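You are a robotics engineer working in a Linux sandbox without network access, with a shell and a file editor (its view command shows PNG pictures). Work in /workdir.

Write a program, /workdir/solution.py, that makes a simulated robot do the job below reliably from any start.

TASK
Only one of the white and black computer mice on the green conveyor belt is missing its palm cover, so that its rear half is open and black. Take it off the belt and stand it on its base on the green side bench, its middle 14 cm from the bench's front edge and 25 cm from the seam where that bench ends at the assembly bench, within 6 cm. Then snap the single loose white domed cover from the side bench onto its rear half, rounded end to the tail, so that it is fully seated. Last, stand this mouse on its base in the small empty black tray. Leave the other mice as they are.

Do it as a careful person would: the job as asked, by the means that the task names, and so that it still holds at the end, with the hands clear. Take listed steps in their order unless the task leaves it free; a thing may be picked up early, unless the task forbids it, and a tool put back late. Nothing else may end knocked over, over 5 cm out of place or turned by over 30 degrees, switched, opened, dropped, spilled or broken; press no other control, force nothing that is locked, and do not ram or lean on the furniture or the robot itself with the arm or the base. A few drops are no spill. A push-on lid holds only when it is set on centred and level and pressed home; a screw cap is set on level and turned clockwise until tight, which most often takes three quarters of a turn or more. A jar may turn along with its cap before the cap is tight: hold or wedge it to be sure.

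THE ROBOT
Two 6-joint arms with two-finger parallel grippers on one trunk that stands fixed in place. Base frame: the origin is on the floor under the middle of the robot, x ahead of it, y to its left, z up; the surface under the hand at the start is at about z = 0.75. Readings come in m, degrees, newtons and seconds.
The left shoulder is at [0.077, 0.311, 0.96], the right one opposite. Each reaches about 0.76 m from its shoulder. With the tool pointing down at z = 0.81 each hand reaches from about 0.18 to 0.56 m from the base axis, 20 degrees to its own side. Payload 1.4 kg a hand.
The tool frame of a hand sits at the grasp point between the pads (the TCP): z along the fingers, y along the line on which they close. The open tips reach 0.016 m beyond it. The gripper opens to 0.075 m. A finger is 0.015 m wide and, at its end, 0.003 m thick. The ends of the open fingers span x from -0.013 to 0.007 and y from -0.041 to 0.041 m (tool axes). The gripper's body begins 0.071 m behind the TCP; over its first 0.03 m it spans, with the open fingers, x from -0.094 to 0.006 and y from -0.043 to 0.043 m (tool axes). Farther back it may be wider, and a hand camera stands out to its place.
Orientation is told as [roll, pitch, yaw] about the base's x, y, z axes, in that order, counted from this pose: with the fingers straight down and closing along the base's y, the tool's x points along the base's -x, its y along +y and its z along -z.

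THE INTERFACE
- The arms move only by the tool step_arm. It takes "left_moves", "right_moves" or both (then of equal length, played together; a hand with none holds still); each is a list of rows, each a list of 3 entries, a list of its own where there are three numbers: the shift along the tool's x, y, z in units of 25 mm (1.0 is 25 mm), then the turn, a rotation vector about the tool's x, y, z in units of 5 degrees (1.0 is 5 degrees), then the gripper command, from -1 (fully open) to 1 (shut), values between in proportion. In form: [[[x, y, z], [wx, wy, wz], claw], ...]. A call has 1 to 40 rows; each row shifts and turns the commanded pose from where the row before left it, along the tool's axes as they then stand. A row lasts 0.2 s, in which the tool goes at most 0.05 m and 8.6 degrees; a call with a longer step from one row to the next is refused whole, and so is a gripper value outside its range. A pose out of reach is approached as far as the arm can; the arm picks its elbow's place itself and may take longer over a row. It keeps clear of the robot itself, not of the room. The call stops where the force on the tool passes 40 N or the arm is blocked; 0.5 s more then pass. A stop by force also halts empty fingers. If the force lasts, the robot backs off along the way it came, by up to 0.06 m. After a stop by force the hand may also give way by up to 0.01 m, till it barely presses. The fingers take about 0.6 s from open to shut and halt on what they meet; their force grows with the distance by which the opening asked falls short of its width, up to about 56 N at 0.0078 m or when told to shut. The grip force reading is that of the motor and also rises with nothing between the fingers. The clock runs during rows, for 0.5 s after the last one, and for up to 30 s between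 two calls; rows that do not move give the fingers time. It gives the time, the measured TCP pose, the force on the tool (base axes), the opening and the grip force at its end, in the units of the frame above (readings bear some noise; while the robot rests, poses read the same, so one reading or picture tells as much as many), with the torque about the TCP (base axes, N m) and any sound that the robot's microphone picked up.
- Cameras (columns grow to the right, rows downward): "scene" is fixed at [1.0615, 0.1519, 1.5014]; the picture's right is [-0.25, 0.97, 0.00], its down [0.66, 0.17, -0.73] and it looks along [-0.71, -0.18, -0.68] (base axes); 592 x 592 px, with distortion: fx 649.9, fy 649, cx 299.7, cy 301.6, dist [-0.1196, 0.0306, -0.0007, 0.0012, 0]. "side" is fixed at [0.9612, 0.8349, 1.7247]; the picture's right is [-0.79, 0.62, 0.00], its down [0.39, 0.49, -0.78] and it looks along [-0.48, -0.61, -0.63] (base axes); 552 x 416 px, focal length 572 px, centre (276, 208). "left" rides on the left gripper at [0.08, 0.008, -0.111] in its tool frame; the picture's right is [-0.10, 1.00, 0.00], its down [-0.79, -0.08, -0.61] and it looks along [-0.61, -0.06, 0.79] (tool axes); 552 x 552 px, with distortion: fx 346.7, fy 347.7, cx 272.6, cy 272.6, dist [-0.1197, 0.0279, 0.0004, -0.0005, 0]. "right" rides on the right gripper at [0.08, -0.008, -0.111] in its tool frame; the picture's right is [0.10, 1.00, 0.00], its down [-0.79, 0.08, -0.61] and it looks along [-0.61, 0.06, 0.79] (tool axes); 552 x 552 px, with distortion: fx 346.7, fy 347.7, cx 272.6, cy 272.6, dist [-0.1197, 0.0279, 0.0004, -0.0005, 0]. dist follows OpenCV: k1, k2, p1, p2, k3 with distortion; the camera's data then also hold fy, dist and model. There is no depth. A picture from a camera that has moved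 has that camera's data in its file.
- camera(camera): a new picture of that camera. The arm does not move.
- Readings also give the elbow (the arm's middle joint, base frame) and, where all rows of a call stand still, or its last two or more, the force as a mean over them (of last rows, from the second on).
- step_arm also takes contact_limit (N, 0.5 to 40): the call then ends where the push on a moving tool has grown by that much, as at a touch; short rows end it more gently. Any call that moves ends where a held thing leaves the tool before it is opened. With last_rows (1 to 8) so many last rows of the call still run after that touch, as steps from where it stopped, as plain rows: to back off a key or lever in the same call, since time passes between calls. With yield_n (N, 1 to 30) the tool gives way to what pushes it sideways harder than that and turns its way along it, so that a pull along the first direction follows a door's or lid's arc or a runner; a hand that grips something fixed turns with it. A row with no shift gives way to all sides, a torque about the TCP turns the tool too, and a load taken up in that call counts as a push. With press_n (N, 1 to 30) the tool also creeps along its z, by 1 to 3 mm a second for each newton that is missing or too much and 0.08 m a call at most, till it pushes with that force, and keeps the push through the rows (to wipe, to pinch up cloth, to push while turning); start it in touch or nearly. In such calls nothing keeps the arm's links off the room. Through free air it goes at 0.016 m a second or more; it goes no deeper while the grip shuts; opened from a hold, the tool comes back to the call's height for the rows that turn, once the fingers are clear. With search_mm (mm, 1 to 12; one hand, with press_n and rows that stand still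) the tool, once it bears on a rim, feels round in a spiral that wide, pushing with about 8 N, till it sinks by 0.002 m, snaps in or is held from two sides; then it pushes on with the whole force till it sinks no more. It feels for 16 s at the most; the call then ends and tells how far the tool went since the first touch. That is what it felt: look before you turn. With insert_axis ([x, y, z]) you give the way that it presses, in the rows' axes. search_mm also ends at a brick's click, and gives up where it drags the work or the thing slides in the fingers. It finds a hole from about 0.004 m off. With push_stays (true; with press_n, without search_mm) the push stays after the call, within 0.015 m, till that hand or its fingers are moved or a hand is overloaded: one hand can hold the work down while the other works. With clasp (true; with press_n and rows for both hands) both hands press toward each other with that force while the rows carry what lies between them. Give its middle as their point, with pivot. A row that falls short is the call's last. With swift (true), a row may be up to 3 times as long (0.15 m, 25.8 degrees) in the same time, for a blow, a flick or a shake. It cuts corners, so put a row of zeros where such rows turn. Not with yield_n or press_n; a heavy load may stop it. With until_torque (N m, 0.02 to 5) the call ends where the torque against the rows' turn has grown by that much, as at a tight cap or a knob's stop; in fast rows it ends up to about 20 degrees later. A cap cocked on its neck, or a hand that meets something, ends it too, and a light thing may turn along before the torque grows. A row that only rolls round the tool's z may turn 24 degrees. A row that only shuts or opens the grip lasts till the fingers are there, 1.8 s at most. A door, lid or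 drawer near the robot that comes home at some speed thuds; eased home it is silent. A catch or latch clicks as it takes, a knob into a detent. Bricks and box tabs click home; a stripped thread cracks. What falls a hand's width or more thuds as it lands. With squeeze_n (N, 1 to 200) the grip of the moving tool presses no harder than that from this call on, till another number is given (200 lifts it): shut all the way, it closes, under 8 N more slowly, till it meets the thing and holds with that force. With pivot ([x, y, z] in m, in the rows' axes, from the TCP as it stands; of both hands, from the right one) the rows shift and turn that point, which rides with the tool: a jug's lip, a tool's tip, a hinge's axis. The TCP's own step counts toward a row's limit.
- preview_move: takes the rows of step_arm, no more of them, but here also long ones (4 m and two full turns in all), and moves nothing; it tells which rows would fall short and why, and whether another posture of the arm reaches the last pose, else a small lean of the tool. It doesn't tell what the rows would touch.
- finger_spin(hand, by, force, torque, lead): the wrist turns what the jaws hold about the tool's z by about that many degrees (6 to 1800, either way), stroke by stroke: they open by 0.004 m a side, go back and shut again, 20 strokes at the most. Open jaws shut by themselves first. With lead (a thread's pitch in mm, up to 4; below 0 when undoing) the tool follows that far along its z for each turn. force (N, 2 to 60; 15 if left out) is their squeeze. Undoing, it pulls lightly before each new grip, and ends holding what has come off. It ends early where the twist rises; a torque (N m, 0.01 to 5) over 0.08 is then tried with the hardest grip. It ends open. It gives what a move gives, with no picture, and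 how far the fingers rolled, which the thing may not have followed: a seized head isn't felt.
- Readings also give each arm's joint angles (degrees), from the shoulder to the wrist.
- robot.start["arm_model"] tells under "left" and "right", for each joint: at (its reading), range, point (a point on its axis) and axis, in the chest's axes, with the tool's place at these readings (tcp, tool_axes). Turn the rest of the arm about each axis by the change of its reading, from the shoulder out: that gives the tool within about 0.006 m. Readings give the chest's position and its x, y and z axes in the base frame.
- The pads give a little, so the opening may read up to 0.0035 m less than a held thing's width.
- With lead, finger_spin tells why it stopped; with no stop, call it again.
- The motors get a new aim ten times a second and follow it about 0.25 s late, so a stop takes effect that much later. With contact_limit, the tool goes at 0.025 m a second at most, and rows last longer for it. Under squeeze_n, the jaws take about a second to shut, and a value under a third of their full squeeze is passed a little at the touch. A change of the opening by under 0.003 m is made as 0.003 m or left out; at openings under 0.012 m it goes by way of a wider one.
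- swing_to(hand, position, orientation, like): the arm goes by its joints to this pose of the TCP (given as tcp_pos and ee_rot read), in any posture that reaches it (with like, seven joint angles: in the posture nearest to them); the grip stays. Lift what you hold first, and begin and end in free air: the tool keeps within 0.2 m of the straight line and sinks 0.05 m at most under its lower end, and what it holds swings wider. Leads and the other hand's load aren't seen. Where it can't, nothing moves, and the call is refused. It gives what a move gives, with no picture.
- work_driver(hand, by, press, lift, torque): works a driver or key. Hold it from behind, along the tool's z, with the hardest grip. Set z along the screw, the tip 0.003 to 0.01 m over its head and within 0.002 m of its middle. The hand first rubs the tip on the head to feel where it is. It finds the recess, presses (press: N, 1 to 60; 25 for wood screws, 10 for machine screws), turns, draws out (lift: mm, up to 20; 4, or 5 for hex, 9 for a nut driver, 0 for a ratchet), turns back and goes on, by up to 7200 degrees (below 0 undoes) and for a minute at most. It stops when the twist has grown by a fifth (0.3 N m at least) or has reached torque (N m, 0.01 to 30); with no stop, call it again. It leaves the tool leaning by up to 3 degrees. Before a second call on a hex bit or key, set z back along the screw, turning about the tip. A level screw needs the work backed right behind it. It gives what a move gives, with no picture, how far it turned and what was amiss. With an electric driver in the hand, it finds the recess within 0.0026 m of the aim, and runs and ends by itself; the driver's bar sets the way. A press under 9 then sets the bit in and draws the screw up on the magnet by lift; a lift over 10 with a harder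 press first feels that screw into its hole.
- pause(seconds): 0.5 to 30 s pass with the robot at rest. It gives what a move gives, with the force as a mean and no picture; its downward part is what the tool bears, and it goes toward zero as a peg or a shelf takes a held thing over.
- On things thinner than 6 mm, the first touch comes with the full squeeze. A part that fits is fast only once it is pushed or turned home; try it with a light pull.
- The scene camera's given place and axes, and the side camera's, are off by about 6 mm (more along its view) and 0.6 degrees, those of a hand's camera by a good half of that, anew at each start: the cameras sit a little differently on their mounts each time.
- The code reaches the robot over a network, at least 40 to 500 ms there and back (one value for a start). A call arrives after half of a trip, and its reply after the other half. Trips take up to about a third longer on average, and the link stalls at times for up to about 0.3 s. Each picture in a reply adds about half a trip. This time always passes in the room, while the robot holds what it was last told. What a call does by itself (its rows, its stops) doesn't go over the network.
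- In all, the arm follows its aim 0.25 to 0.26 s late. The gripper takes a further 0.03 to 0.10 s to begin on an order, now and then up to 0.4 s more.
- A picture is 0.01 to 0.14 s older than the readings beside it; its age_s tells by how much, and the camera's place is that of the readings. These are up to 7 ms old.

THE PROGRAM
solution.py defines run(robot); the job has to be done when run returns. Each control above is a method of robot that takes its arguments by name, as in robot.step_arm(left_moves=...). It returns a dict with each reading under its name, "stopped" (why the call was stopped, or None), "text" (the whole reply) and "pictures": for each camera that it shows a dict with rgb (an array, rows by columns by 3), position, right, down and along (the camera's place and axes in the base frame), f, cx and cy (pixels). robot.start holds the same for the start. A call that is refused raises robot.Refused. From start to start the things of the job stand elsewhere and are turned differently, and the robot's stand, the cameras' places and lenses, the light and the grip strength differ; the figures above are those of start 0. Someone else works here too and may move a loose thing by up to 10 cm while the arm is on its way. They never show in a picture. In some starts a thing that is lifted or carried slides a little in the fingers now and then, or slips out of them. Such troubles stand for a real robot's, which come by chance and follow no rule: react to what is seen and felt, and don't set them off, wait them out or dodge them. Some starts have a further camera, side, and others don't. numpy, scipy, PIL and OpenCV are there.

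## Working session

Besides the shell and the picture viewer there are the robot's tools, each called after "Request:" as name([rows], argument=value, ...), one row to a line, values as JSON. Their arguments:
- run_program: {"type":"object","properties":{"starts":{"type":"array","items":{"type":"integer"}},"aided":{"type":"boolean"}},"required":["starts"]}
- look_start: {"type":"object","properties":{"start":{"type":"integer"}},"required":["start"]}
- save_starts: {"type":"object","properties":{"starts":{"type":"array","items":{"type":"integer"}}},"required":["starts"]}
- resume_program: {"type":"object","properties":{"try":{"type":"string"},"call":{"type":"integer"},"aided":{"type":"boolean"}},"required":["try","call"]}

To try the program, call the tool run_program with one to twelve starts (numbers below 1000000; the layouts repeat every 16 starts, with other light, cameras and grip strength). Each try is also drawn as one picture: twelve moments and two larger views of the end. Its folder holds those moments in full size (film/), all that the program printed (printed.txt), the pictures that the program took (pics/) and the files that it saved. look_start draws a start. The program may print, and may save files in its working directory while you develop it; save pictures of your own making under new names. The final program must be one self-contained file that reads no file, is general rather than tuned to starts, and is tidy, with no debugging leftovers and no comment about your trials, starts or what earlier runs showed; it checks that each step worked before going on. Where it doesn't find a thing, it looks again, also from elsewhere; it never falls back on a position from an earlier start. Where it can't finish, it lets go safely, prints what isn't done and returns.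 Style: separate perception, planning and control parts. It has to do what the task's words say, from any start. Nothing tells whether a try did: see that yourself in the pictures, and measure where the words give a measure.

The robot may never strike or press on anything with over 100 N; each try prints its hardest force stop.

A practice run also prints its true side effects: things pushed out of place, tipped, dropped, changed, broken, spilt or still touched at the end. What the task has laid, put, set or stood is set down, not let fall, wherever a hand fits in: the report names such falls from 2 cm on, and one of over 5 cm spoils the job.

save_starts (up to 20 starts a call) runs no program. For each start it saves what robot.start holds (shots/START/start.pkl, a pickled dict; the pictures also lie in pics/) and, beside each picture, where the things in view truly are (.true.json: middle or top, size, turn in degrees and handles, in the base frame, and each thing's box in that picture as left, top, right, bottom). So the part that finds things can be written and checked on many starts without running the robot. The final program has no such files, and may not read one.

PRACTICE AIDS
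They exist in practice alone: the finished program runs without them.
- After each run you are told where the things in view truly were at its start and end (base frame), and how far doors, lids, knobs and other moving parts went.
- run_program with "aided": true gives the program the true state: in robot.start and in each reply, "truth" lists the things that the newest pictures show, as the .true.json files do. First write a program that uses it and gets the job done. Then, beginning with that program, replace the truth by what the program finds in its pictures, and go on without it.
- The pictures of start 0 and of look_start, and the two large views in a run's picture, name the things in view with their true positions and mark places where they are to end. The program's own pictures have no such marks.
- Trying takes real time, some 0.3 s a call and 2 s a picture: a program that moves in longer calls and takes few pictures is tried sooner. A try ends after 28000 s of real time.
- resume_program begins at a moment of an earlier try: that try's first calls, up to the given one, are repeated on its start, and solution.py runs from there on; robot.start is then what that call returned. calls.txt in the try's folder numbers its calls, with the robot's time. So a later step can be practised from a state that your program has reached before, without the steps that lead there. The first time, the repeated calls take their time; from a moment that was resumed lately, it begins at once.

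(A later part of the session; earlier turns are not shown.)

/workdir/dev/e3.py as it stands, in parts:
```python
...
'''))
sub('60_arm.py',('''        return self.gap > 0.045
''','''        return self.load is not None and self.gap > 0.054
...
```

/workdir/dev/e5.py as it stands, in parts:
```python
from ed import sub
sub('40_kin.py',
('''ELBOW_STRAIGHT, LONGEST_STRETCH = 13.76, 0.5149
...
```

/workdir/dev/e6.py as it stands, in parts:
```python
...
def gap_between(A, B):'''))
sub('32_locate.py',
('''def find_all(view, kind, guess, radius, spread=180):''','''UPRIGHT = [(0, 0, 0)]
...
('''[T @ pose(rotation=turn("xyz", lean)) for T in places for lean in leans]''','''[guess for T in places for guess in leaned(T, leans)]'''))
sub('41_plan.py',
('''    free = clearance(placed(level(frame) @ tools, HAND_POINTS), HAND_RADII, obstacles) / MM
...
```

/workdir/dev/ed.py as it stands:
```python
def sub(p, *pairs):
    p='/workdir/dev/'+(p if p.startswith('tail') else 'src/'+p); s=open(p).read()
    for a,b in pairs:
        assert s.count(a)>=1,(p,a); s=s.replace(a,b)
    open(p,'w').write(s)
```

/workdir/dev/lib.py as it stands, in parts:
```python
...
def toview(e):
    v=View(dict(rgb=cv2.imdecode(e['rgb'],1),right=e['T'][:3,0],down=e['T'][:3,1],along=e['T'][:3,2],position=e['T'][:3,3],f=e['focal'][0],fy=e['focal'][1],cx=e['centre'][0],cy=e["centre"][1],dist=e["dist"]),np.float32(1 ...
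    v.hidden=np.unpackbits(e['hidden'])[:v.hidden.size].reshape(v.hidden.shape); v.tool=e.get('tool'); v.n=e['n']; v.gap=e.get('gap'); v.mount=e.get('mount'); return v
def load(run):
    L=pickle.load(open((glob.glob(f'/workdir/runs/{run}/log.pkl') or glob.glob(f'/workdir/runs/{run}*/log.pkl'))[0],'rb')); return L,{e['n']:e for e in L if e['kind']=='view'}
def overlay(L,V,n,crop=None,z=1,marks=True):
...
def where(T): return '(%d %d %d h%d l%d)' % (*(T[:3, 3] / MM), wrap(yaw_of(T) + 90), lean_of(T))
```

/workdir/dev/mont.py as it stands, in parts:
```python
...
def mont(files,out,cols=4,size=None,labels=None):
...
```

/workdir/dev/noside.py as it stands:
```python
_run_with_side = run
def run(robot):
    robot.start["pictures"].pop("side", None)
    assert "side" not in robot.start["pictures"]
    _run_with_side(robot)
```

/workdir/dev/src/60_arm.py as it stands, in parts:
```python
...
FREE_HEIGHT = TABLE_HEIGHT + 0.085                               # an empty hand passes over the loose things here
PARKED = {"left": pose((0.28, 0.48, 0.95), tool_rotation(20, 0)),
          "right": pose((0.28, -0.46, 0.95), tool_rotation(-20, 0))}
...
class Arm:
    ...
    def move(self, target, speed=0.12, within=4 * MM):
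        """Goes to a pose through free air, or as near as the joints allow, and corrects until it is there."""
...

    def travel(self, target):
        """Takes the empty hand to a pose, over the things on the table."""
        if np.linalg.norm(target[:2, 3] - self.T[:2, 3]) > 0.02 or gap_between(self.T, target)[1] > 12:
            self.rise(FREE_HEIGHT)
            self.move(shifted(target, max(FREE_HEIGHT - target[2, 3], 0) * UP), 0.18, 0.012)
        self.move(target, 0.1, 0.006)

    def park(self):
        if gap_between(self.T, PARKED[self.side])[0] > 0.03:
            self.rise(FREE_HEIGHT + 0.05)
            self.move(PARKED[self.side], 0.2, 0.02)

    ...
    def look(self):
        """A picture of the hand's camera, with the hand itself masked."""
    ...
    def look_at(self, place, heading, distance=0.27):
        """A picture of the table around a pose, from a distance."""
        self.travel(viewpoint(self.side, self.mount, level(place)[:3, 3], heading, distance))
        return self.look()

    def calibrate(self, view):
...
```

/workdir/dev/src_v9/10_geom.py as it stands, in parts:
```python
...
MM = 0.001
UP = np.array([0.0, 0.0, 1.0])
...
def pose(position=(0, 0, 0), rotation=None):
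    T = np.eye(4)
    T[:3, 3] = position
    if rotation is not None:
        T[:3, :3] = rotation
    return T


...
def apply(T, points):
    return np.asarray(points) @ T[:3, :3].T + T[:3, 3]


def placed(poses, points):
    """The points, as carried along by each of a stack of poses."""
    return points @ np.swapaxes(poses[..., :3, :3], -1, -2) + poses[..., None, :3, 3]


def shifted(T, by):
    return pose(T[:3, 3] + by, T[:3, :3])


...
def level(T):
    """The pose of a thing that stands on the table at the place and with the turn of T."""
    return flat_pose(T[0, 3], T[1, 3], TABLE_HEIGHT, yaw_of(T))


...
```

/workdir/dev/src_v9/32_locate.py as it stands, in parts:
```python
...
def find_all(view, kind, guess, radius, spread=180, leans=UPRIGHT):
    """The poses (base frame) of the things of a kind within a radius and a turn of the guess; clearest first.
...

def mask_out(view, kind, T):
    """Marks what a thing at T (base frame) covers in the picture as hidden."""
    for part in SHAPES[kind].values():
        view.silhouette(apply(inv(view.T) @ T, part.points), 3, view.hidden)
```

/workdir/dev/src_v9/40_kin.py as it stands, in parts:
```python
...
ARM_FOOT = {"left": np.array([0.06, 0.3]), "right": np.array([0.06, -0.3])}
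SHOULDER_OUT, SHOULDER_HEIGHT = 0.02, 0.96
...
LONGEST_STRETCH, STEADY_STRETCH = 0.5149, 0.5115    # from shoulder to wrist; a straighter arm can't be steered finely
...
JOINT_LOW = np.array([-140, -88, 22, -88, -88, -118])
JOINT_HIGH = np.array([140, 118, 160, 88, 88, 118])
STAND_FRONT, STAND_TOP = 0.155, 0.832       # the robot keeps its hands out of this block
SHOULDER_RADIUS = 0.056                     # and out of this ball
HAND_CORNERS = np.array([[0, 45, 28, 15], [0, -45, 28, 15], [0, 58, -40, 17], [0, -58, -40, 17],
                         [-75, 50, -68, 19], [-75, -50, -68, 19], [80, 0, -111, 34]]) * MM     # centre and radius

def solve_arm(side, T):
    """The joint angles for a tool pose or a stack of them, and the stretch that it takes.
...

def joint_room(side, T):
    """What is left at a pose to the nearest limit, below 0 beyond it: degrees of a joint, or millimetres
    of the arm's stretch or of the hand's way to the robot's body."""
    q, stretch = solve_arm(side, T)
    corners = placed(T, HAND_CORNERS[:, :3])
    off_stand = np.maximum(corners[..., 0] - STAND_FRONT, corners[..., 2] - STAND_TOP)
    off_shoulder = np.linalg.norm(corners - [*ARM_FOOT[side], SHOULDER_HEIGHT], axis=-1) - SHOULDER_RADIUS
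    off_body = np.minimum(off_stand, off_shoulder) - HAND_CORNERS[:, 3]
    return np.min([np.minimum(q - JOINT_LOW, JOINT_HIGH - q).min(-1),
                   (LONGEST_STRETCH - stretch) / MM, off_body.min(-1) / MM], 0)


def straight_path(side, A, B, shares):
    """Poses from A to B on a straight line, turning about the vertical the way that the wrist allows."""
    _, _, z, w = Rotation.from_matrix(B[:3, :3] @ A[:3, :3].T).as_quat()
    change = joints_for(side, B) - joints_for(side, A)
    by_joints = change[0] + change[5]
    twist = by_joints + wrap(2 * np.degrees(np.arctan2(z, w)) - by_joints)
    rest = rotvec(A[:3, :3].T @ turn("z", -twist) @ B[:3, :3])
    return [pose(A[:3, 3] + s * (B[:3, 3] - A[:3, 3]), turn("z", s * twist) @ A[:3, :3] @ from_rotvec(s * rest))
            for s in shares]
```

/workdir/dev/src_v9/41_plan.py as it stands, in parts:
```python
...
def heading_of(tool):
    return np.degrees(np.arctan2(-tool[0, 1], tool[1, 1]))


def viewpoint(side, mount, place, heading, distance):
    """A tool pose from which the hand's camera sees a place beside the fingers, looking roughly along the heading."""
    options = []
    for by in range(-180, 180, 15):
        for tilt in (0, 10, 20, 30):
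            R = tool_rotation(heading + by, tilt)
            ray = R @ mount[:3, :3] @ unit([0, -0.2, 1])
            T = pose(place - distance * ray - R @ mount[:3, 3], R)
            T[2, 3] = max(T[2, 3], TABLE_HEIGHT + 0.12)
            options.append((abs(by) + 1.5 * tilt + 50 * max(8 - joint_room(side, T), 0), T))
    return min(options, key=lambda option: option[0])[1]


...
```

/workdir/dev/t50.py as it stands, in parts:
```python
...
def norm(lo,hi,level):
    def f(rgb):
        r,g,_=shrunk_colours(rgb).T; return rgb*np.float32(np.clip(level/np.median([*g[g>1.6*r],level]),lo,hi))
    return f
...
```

View /workdir/dev/m1.png

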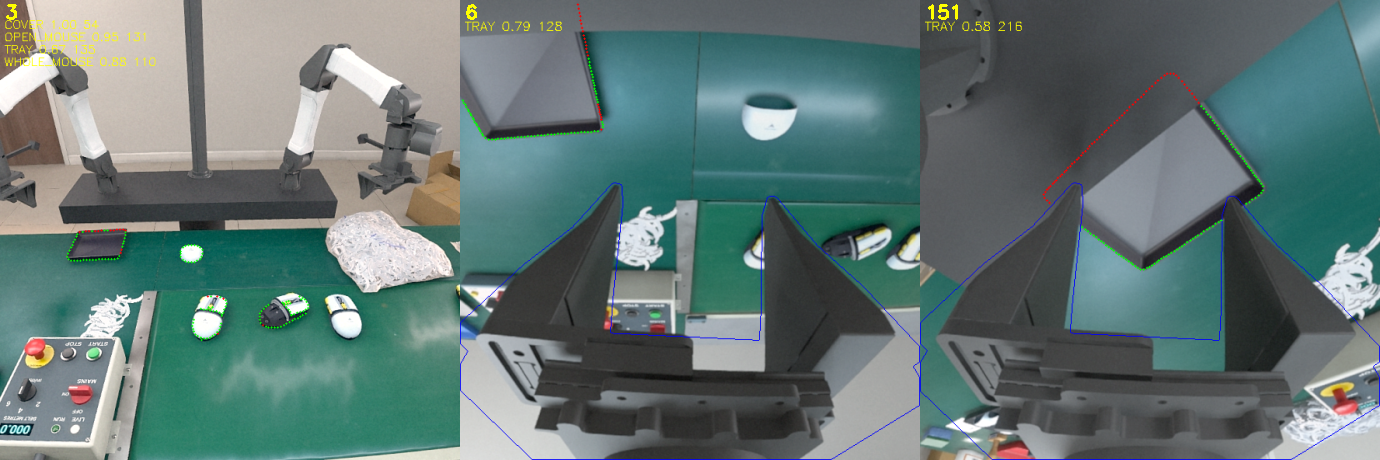

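```bash
cd /workdir/dev; export OMP_NUM_THREADS=1 OPENBLAS_NUM_THREADS=1; python - <<'E'
from ed import sub
sub('40_kin.py',
('''def joint_room(side, T):
    """What is left at a pose to the nearest limit, below 0 beyond it: degrees of a joint, or millimetres
    of the arm's stretch or of the hand's way to the robot's body."""
    q, stretch = solve_arm(side, T)
    corners = placed(T, HAND_CORNERS[:, :3])
    off_stand = np.maximum(corners[..., 0] - STAND_FRONT, corners[..., 2] - STAND_TOP)
    off_shoulder = np.linalg.norm(corners - [*ARM_FOOT[side], SHOULDER_HEIGHT], axis=-1) - SHOULDER_RADIUS
    off_body = np.minimum(off_stand, off_shoulder) - HAND_CORNERS[:, 3]
    return np.min([np.minimum(q - JOINT_LOW, JOINT_HIGH - q).min(-1),
                   (LONGEST_STRETCH - stretch) / MM, off_body.min(-1) / MM], 0)
''','''def body_room(side, T):
    """How far the hand is from the robot's body at a pose."""
    corners = placed(T, HAND_CORNERS[:, :3])
    off_stand = np.maximum(corners[..., 0] - STAND_FRONT, corners[..., 2] - STAND_TOP)
    off_shoulder = np.linalg.norm(corners - [*ARM_FOOT[side], SHOULDER_HEIGHT], axis=-1) - SHOULDER_RADIUS
    return (np.minimum(off_stand, off_shoulder) - HAND_CORNERS[:, 3]).min(-1)


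def joint_room(side, T):
    """What is left at a pose to the nearest limit, below 0 beyond it: degrees of a joint, or millimetres
    of the arm's stretch or of the hand's way to the robot's body."""
    q, stretch = solve_arm(side, T)
    return np.min([np.minimum(q - JOINT_LOW, JOINT_HIGH - q).min(-1),
                   (LONGEST_STRETCH - stretch) / MM, body_room(side, T) / MM], 0)
'''),
('''            for s in shares]
''','''            for s in shares]


def detour(side, A, B):
    """The stops, farther out, by which a hand gets from A to B if the straight way meets the robot's body."""
    if body_room(side, np.array(straight_path(side, A, B, np.linspace(0, 1, 30)))).min() > 0:
        return []
    return [shifted(T, (CLEAR_OF_BODY - T[0, 3], 0, 0)) for T in (A, B) if T[0, 3] < CLEAR_OF_BODY]
'''),
('''SHOULDER_RADIUS = 0.056                     # and out of this ball
''','''SHOULDER_RADIUS = 0.056                     # and out of this ball
CLEAR_OF_BODY = 0.29                        # from this far ahead on, a hand can turn freely
'''))
sub('60_arm.py',
('''    def travel(self, target):
''','''    def cross(self, target, speed, within):
        """Goes to a pose at a free height, round the robot's body."""
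        for stop in [*detour(self.side, self.T, target), target]:
            self.move(stop, speed, within)

    def travel(self, target):
'''),
("            self.move(shifted(target, max(FREE_HEIGHT - target[2, 3], 0) * UP), 0.18, 0.012)","            self.cross(shifted(target, max(FREE_HEIGHT - target[2, 3], 0) * UP), 0.18, 0.012)"),
("            self.move(PARKED[self.side], 0.2, 0.02)","            self.cross(PARKED[self.side], 0.2, 0.02)"),
('''        """A picture of the table around a pose, from a distance."""
        self.travel(viewpoint(self.side, self.mount, level(place)[:3, 3], heading, distance))
        return self.look()
''','''        """A picture of the table around a pose, from a distance, with the robot's stand masked."""
        self.travel(viewpoint(self.side, self.mount, level(place)[:3, 3], heading, distance))
        view = self.look()
        mask_stand(view, STAND_FRONT + 0.01, STAND_TOP)
        return view
'''))
sub('32_locate.py',
('''def mask_out(view, kind, T):''','''def mask_stand(view, front, top):
    """Marks what lies behind the robot's stand, seen from above it, as hidden."""
    columns, rows = view.size // 6
    grid = (np.stack(np.meshgrid(np.arange(columns), np.arange(rows)), -1) + 0.5) / (columns, rows) * view.size
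    rays = view.rays(grid) @ view.T[:3, :3].T
    ahead = view.T[0, 3] + rays[:, 0] * (top - view.T[2, 3]) / np.minimum(rays[:, 2], -1e-6)
    view.hidden |= cv2.resize((ahead < front).astype(np.uint8).reshape(rows, columns), view.hidden.shape[::-1])


def mask_out(view, kind, T):'''))
E
cat > t71.py <<'E'
from lib import *
ims=[];lab=[]
for run in sorted(glob.glob('../runs/05[0-6]_start*/log.pkl')):
    name=run.split('/')[2]; s=int(name.split('start')[1])
    if s%16 not in (1,2,7,4): continue
    L,V=load(name)
    for e in L:
        if e['kind']=='find' and e['what']=='tray' and e['radius'] in (.045,.26) and V.get(e['n'],{}).get('side')=='right':
            v=toview(V[e['n']]); h0=v.hidden.sum(); mask_stand(v,STAND_FRONT+.01,STAND_TOP)
            F=find_all(v,'tray',e['guess'],e['radius'],*((15,) if e['radius']<.1 else ()))
            print(name,e['n'],e['radius'],'mask %.2f'%((int(v.hidden.sum())-int(h0))/v.hidden.size),[where(T) for T in e['found']],'->',[where(T) for T in F])
            if s%16==1 and len(ims)<6:
                V[e['n']]['hidden']=np.packbits(v.hidden); ims.append(overlay([],V,e['n'])); lab.append(name)
mont(ims,'m1.png',3,330,lab)
E
python t71.py
```

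```text
051_start1 147 0.045 mask 0.20 ['(227 -303 748 h96 l4)'] -> ['(229 -305 743 h95 l5)']
051_start4 187 0.045 mask 0.05 ['(294 -301 753 h54 l2)'] -> ['(294 -301 753 h54 l2)']
052_start269730 110 0.045 mask 0.09 ['(262 -292 745 h76 l5)'] -> ['(262 -292 745 h76 l5)']
052_start421060 107 0.045 mask 0.06 ['(296 -297 750 h54 l2)'] -> ['(296 -297 750 h54 l2)']
052_start533537 105 0.045 mask 0.16 [] -> ['(228 -305 746 h95 l4)']
052_start647431 104 0.045 mask 0.07 ['(278 -317 752 h148 l3)'] -> ['(278 -317 752 h148 l3)']
053_start315364 105 0.045 mask 0.05 ['(299 -297 749 h54 l2)'] -> ['(299 -297 749 h54 l2)']
053_start454929 109 0.045 mask 0.15 ['(224 -301 755 h97 l3)'] -> ['(224 -301 755 h97 l3)']
053_start476546 113 0.045 mask 0.15 ['(264 -296 746 h77 l5)'] -> ['(264 -295 745 h77 l5)']
053_start971095 137 0.045 mask 0.05 ['(278 -318 750 h147 l3)'] -> ['(278 -318 750 h147 l3)']
056_start454929 6 0.26 mask 0.06 ['(214 -300 785 h-175 l8)'] -> ['(241 -316 755 h96 l2)']
056_start454929 151 0.045 mask 0.31 [] -> ['(196 -296 774 h-172 l2)']
056_start571204 6 0.26 mask 0.06 ['(302 -279 750 h54 l2)'] -> ['(302 -279 750 h54 l2)']
056_start571204 118 0.045 mask 0.07 ['(300 -296 750 h54 l2)'] -> ['(300 -296 750 h54 l2)']
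056_start7 110 0.045 mask 0.06 ['(278 -317 751 h148 l3)'] -> ['(278 -317 751 h148 l3)']
056_start720001 113 0.045 mask 0.19 ['(225 -304 746 h95 l4)'] -> ['(225 -304 746 h95 l4)']
```

View /workdir/dev/m1.png

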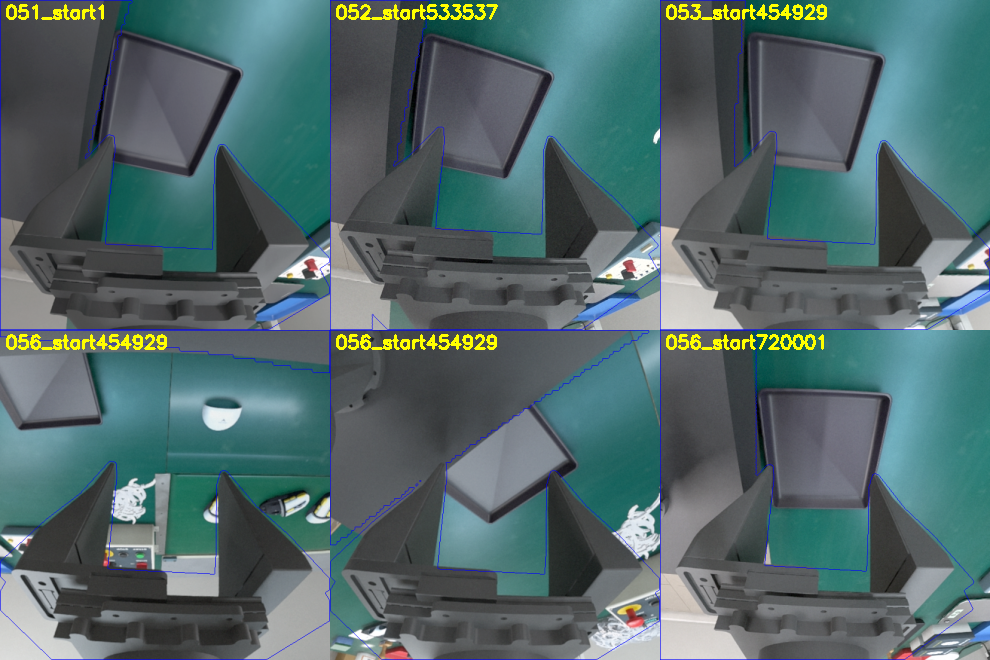

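```bash
cd /workdir/dev; export OMP_NUM_THREADS=1 OPENBLAS_NUM_THREADS=1; python - <<'E'
from ed import sub
sub('41_plan.py',
('''            options.append((abs(by) + 1.5 * tilt + 50 * max(8 - joint_room(side, T), 0), T))
''','''            eye = apply(T, mount[:3, 3])
            hidden = (STAND_FRONT - np.interp(STAND_TOP, [place[2], eye[2]], [place[0] - 0.08, eye[0]])) / MM
            options.append((abs(by) + 1.5 * tilt + 4 * max(hidden, 0) + 50 * max(8 - joint_room(side, T), 0), T))
'''),
('''    """A tool pose from which the hand's camera sees a place beside the fingers, looking roughly along the heading."""
''','''    """A tool pose from which the hand's camera sees a place beside the fingers and past the robot's stand,
    looking roughly along the heading."""
'''))
E
cat > t72.py <<'E'
from lib import *
mount=pose((.08,-.008,-.111),Rotation.from_matrix(np.array([[.1,1,0],[-.79,.08,-.61],[-.61,.06,.79]]).T).as_matrix())
bad=0;n=0;det=0
for x in (.2,.214,.233,.26,.29):
  for y in (-.36,-.3,-.15):
    for h in range(-180,180,45):
        Ts=[viewpoint('right',mount,np.array([x,y,.75]),h+a,d) for a,d in ((0,.27),(45,.33),(-45,.33))]+[PARKED['right']]
        if x==.233 and y==-.3: print(h,[(round(heading_of(T)),round(apply(T,mount[:3,3])[0],3),round(joint_room('right',T))) for T in Ts[:3]])
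        for A,B in zip([PARKED['right']]+Ts,Ts):
            st=[A,*detour('right',A,B),B]; det+=len(st)>2; n+=1
            r=min(body_room('right',np.array(straight_path('right',a,b,np.linspace(0,1,30)))).min() for a,b in zip(st,st[1:]))
            j=min(joint_room('right',T) for T in st)
            if r<0 or j<0: bad+=1; print('bad',x,y,h,round(r/MM),round(j),len(st))
print(n,det,bad)
E
python t72.py | sed 's/np.float64//g' | tail -30; ./build.sh tail.py noside.py; awk 'length>120' src/* | wc -l
```

```text
-180 [(105, (0.275), 15), (-90, (0.219), 18), (90, (0.247), 19)]
-135 [(-105, (0.253), 14), (-90, (0.219), 18), (90, (0.247), 19)]
-90 [(-90, (0.221), 14), (-60, (0.148), 16), (-90, (0.219), 18)]
-45 [(-90, (0.221), 14), (60, (0.173), 18), (-90, (0.219), 18)]
0 [(30, (0.136), 8), (60, (0.173), 18), (-60, (0.148), 16)]
45 [(75, (0.213), 13), (90, (0.247), 19), (60, (0.173), 18)]
90 [(90, (0.245), 18), (90, (0.247), 19), (60, (0.173), 18)]
135 [(105, (0.275), 15), (90, (0.247), 19), (90, (0.247), 19)]
480 2 0
1769 ../solution.py
0
```

```bash
cd /workdir/dev; ls; cat build.sh; cat noside.py; wc -l src/* ../solution.py; tail -30 ../solution.py
```

```text
base0.py
bench_err.py
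bench_err0.pkl
bench_err1.pkl
bench_err2.py
bench_err3.py
bench_err4.py
build.sh
calls.py
cam0.py
cams.pkl
e1.py
e2.py
e3.py
e4.py
e5.py
e6.py
ed.py
ev0.pkl
ev1.pkl
exp1.py
exp2.py
exp3.py
exp4.py
exp5.py
exp6.py
exp7.py
exp8.py
f3.pkl
fault.py
faults.py
final_check.py
final_check2.py
final_check3.py
fit2.py
fit3.py
fitfinger.py
fitmodel.py
hull.py
kin.py
kin0.py
lib.py
low.pkl
m1.png
m2.png
model1.pkl
model2.pkl
model3.pkl
model4.pkl
mont.py
noside.py
own.pkl
p3.pkl
q3.pkl
r17_0.pkl
r17_1.pkl
sfm.py
sfm2.py
sfm3.py
show.py
sm.sh
src
src_v1
src_v2
src_v3
src_v4
src_v5
src_v6
src_v7
src_v8
src_v9
stops.py
sv0.pkl
sv1.pkl
t.py
t10.py
t11.py
t12.py
t13.py
t14.py
t15.py
t16.py
t17.py
t18.py
t19.py
t2.py
t20.py
t21.py
t22.py
t23.py
t24.py
t25.py
t26.py
t27.py
t28.py
t29.py
t3.py
t30.py
t31.py
t32.py
t33.py
t34.py
t35.py
t36.py
t37.py
t38.py
t39.py
t4.py
t40.py
t41.py
t41.txt
t42.py
t43.py
t44.py
t45.py
t46.py
t47.py
t48.py
t49.py
t5.py
t50.py
t51.py
t52.py
t52.txt
t6.py
t60.py
t61.py
t62.py
t63.py
t64.py
t7.py
t70.py
t71.py
t72.py
t8.py
t9.py
tail.py
zoom.py
#!/bin/bash
# usage: build.sh [extra files...]
cd /workdir/dev; cat src/[0-8]*.py "$@" > ../solution.py; python -m py_compile ../solution.py && wc -l ../solution.py
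_run_with_side = run
def run(robot):
    robot.start["pictures"].pop("side", None)
    assert "side" not in robot.start["pictures"]
    _run_with_side(robot)
   108 src/10_geom.py
   120 src/20_shapes.py
   171 src/30_view.py
   156 src/31_fit.py
    79 src/32_locate.py
    55 src/33_bench.py
    91 src/40_kin.py
   240 src/41_plan.py
   185 src/60_arm.py
   458 src/70_job.py
  1769 ../solution.py
  3432 total
_si = stands_in
def stands_in(a, b):
    r = _si(a, b); print('in tray', six(inv(a) @ b), r); return r
_lower = Arm.lower
def lower(self, expected):
    z = self.T[2, 3]; n = SPY.n
    try: _lower(self, expected)
    finally: print('lowered', SPY.n, 'expected %.0f went %.0f' % (expected / MM, (z - self.T[2, 3]) / MM), 'F', [e['reply'][self.side + '_wrist_force'][2] for e in LOG if e['kind'] == 'call' and e['n'] > n][-5:], 'dz', -np.diff([z] + [e['reply'][self.side + '_tcp_pos'][2] for e in LOG if e['kind'] == 'call' and e['n'] > n]) / MM)
Arm.lower = lower
_run = run
def run(robot):
    global SPY
    import contextlib
    SPY = Spy(robot)
    with open('out.txt', 'w', buffering=1) as f, contextlib.redirect_stdout(f):
        try: _run(SPY)
        except Exception: traceback.print_exc(file=f)
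        print('end', SPY.n, 't=%d' % SPY.t)
    pickle.dump(LOG, open('log.pkl', 'wb'))
    print(''.join(l for l in open('out.txt') if l.startswith(('Looking', 'Done', 'Not done', 'Traceback', 'end')))[:400])
_mv = Arm.move
def move(self, *a, **k):
    try: return _mv(self, *a, **k)
    finally: LOG.append(dict(kind='sag', n=SPY.n, side=self.side, sag=self.sag, load=self.load is not None))
Arm.move = move
_run_with_side = run
def run(robot):
    robot.start["pictures"].pop("side", None)
    assert "side" not in robot.start["pictures"]
    _run_with_side(robot)
```

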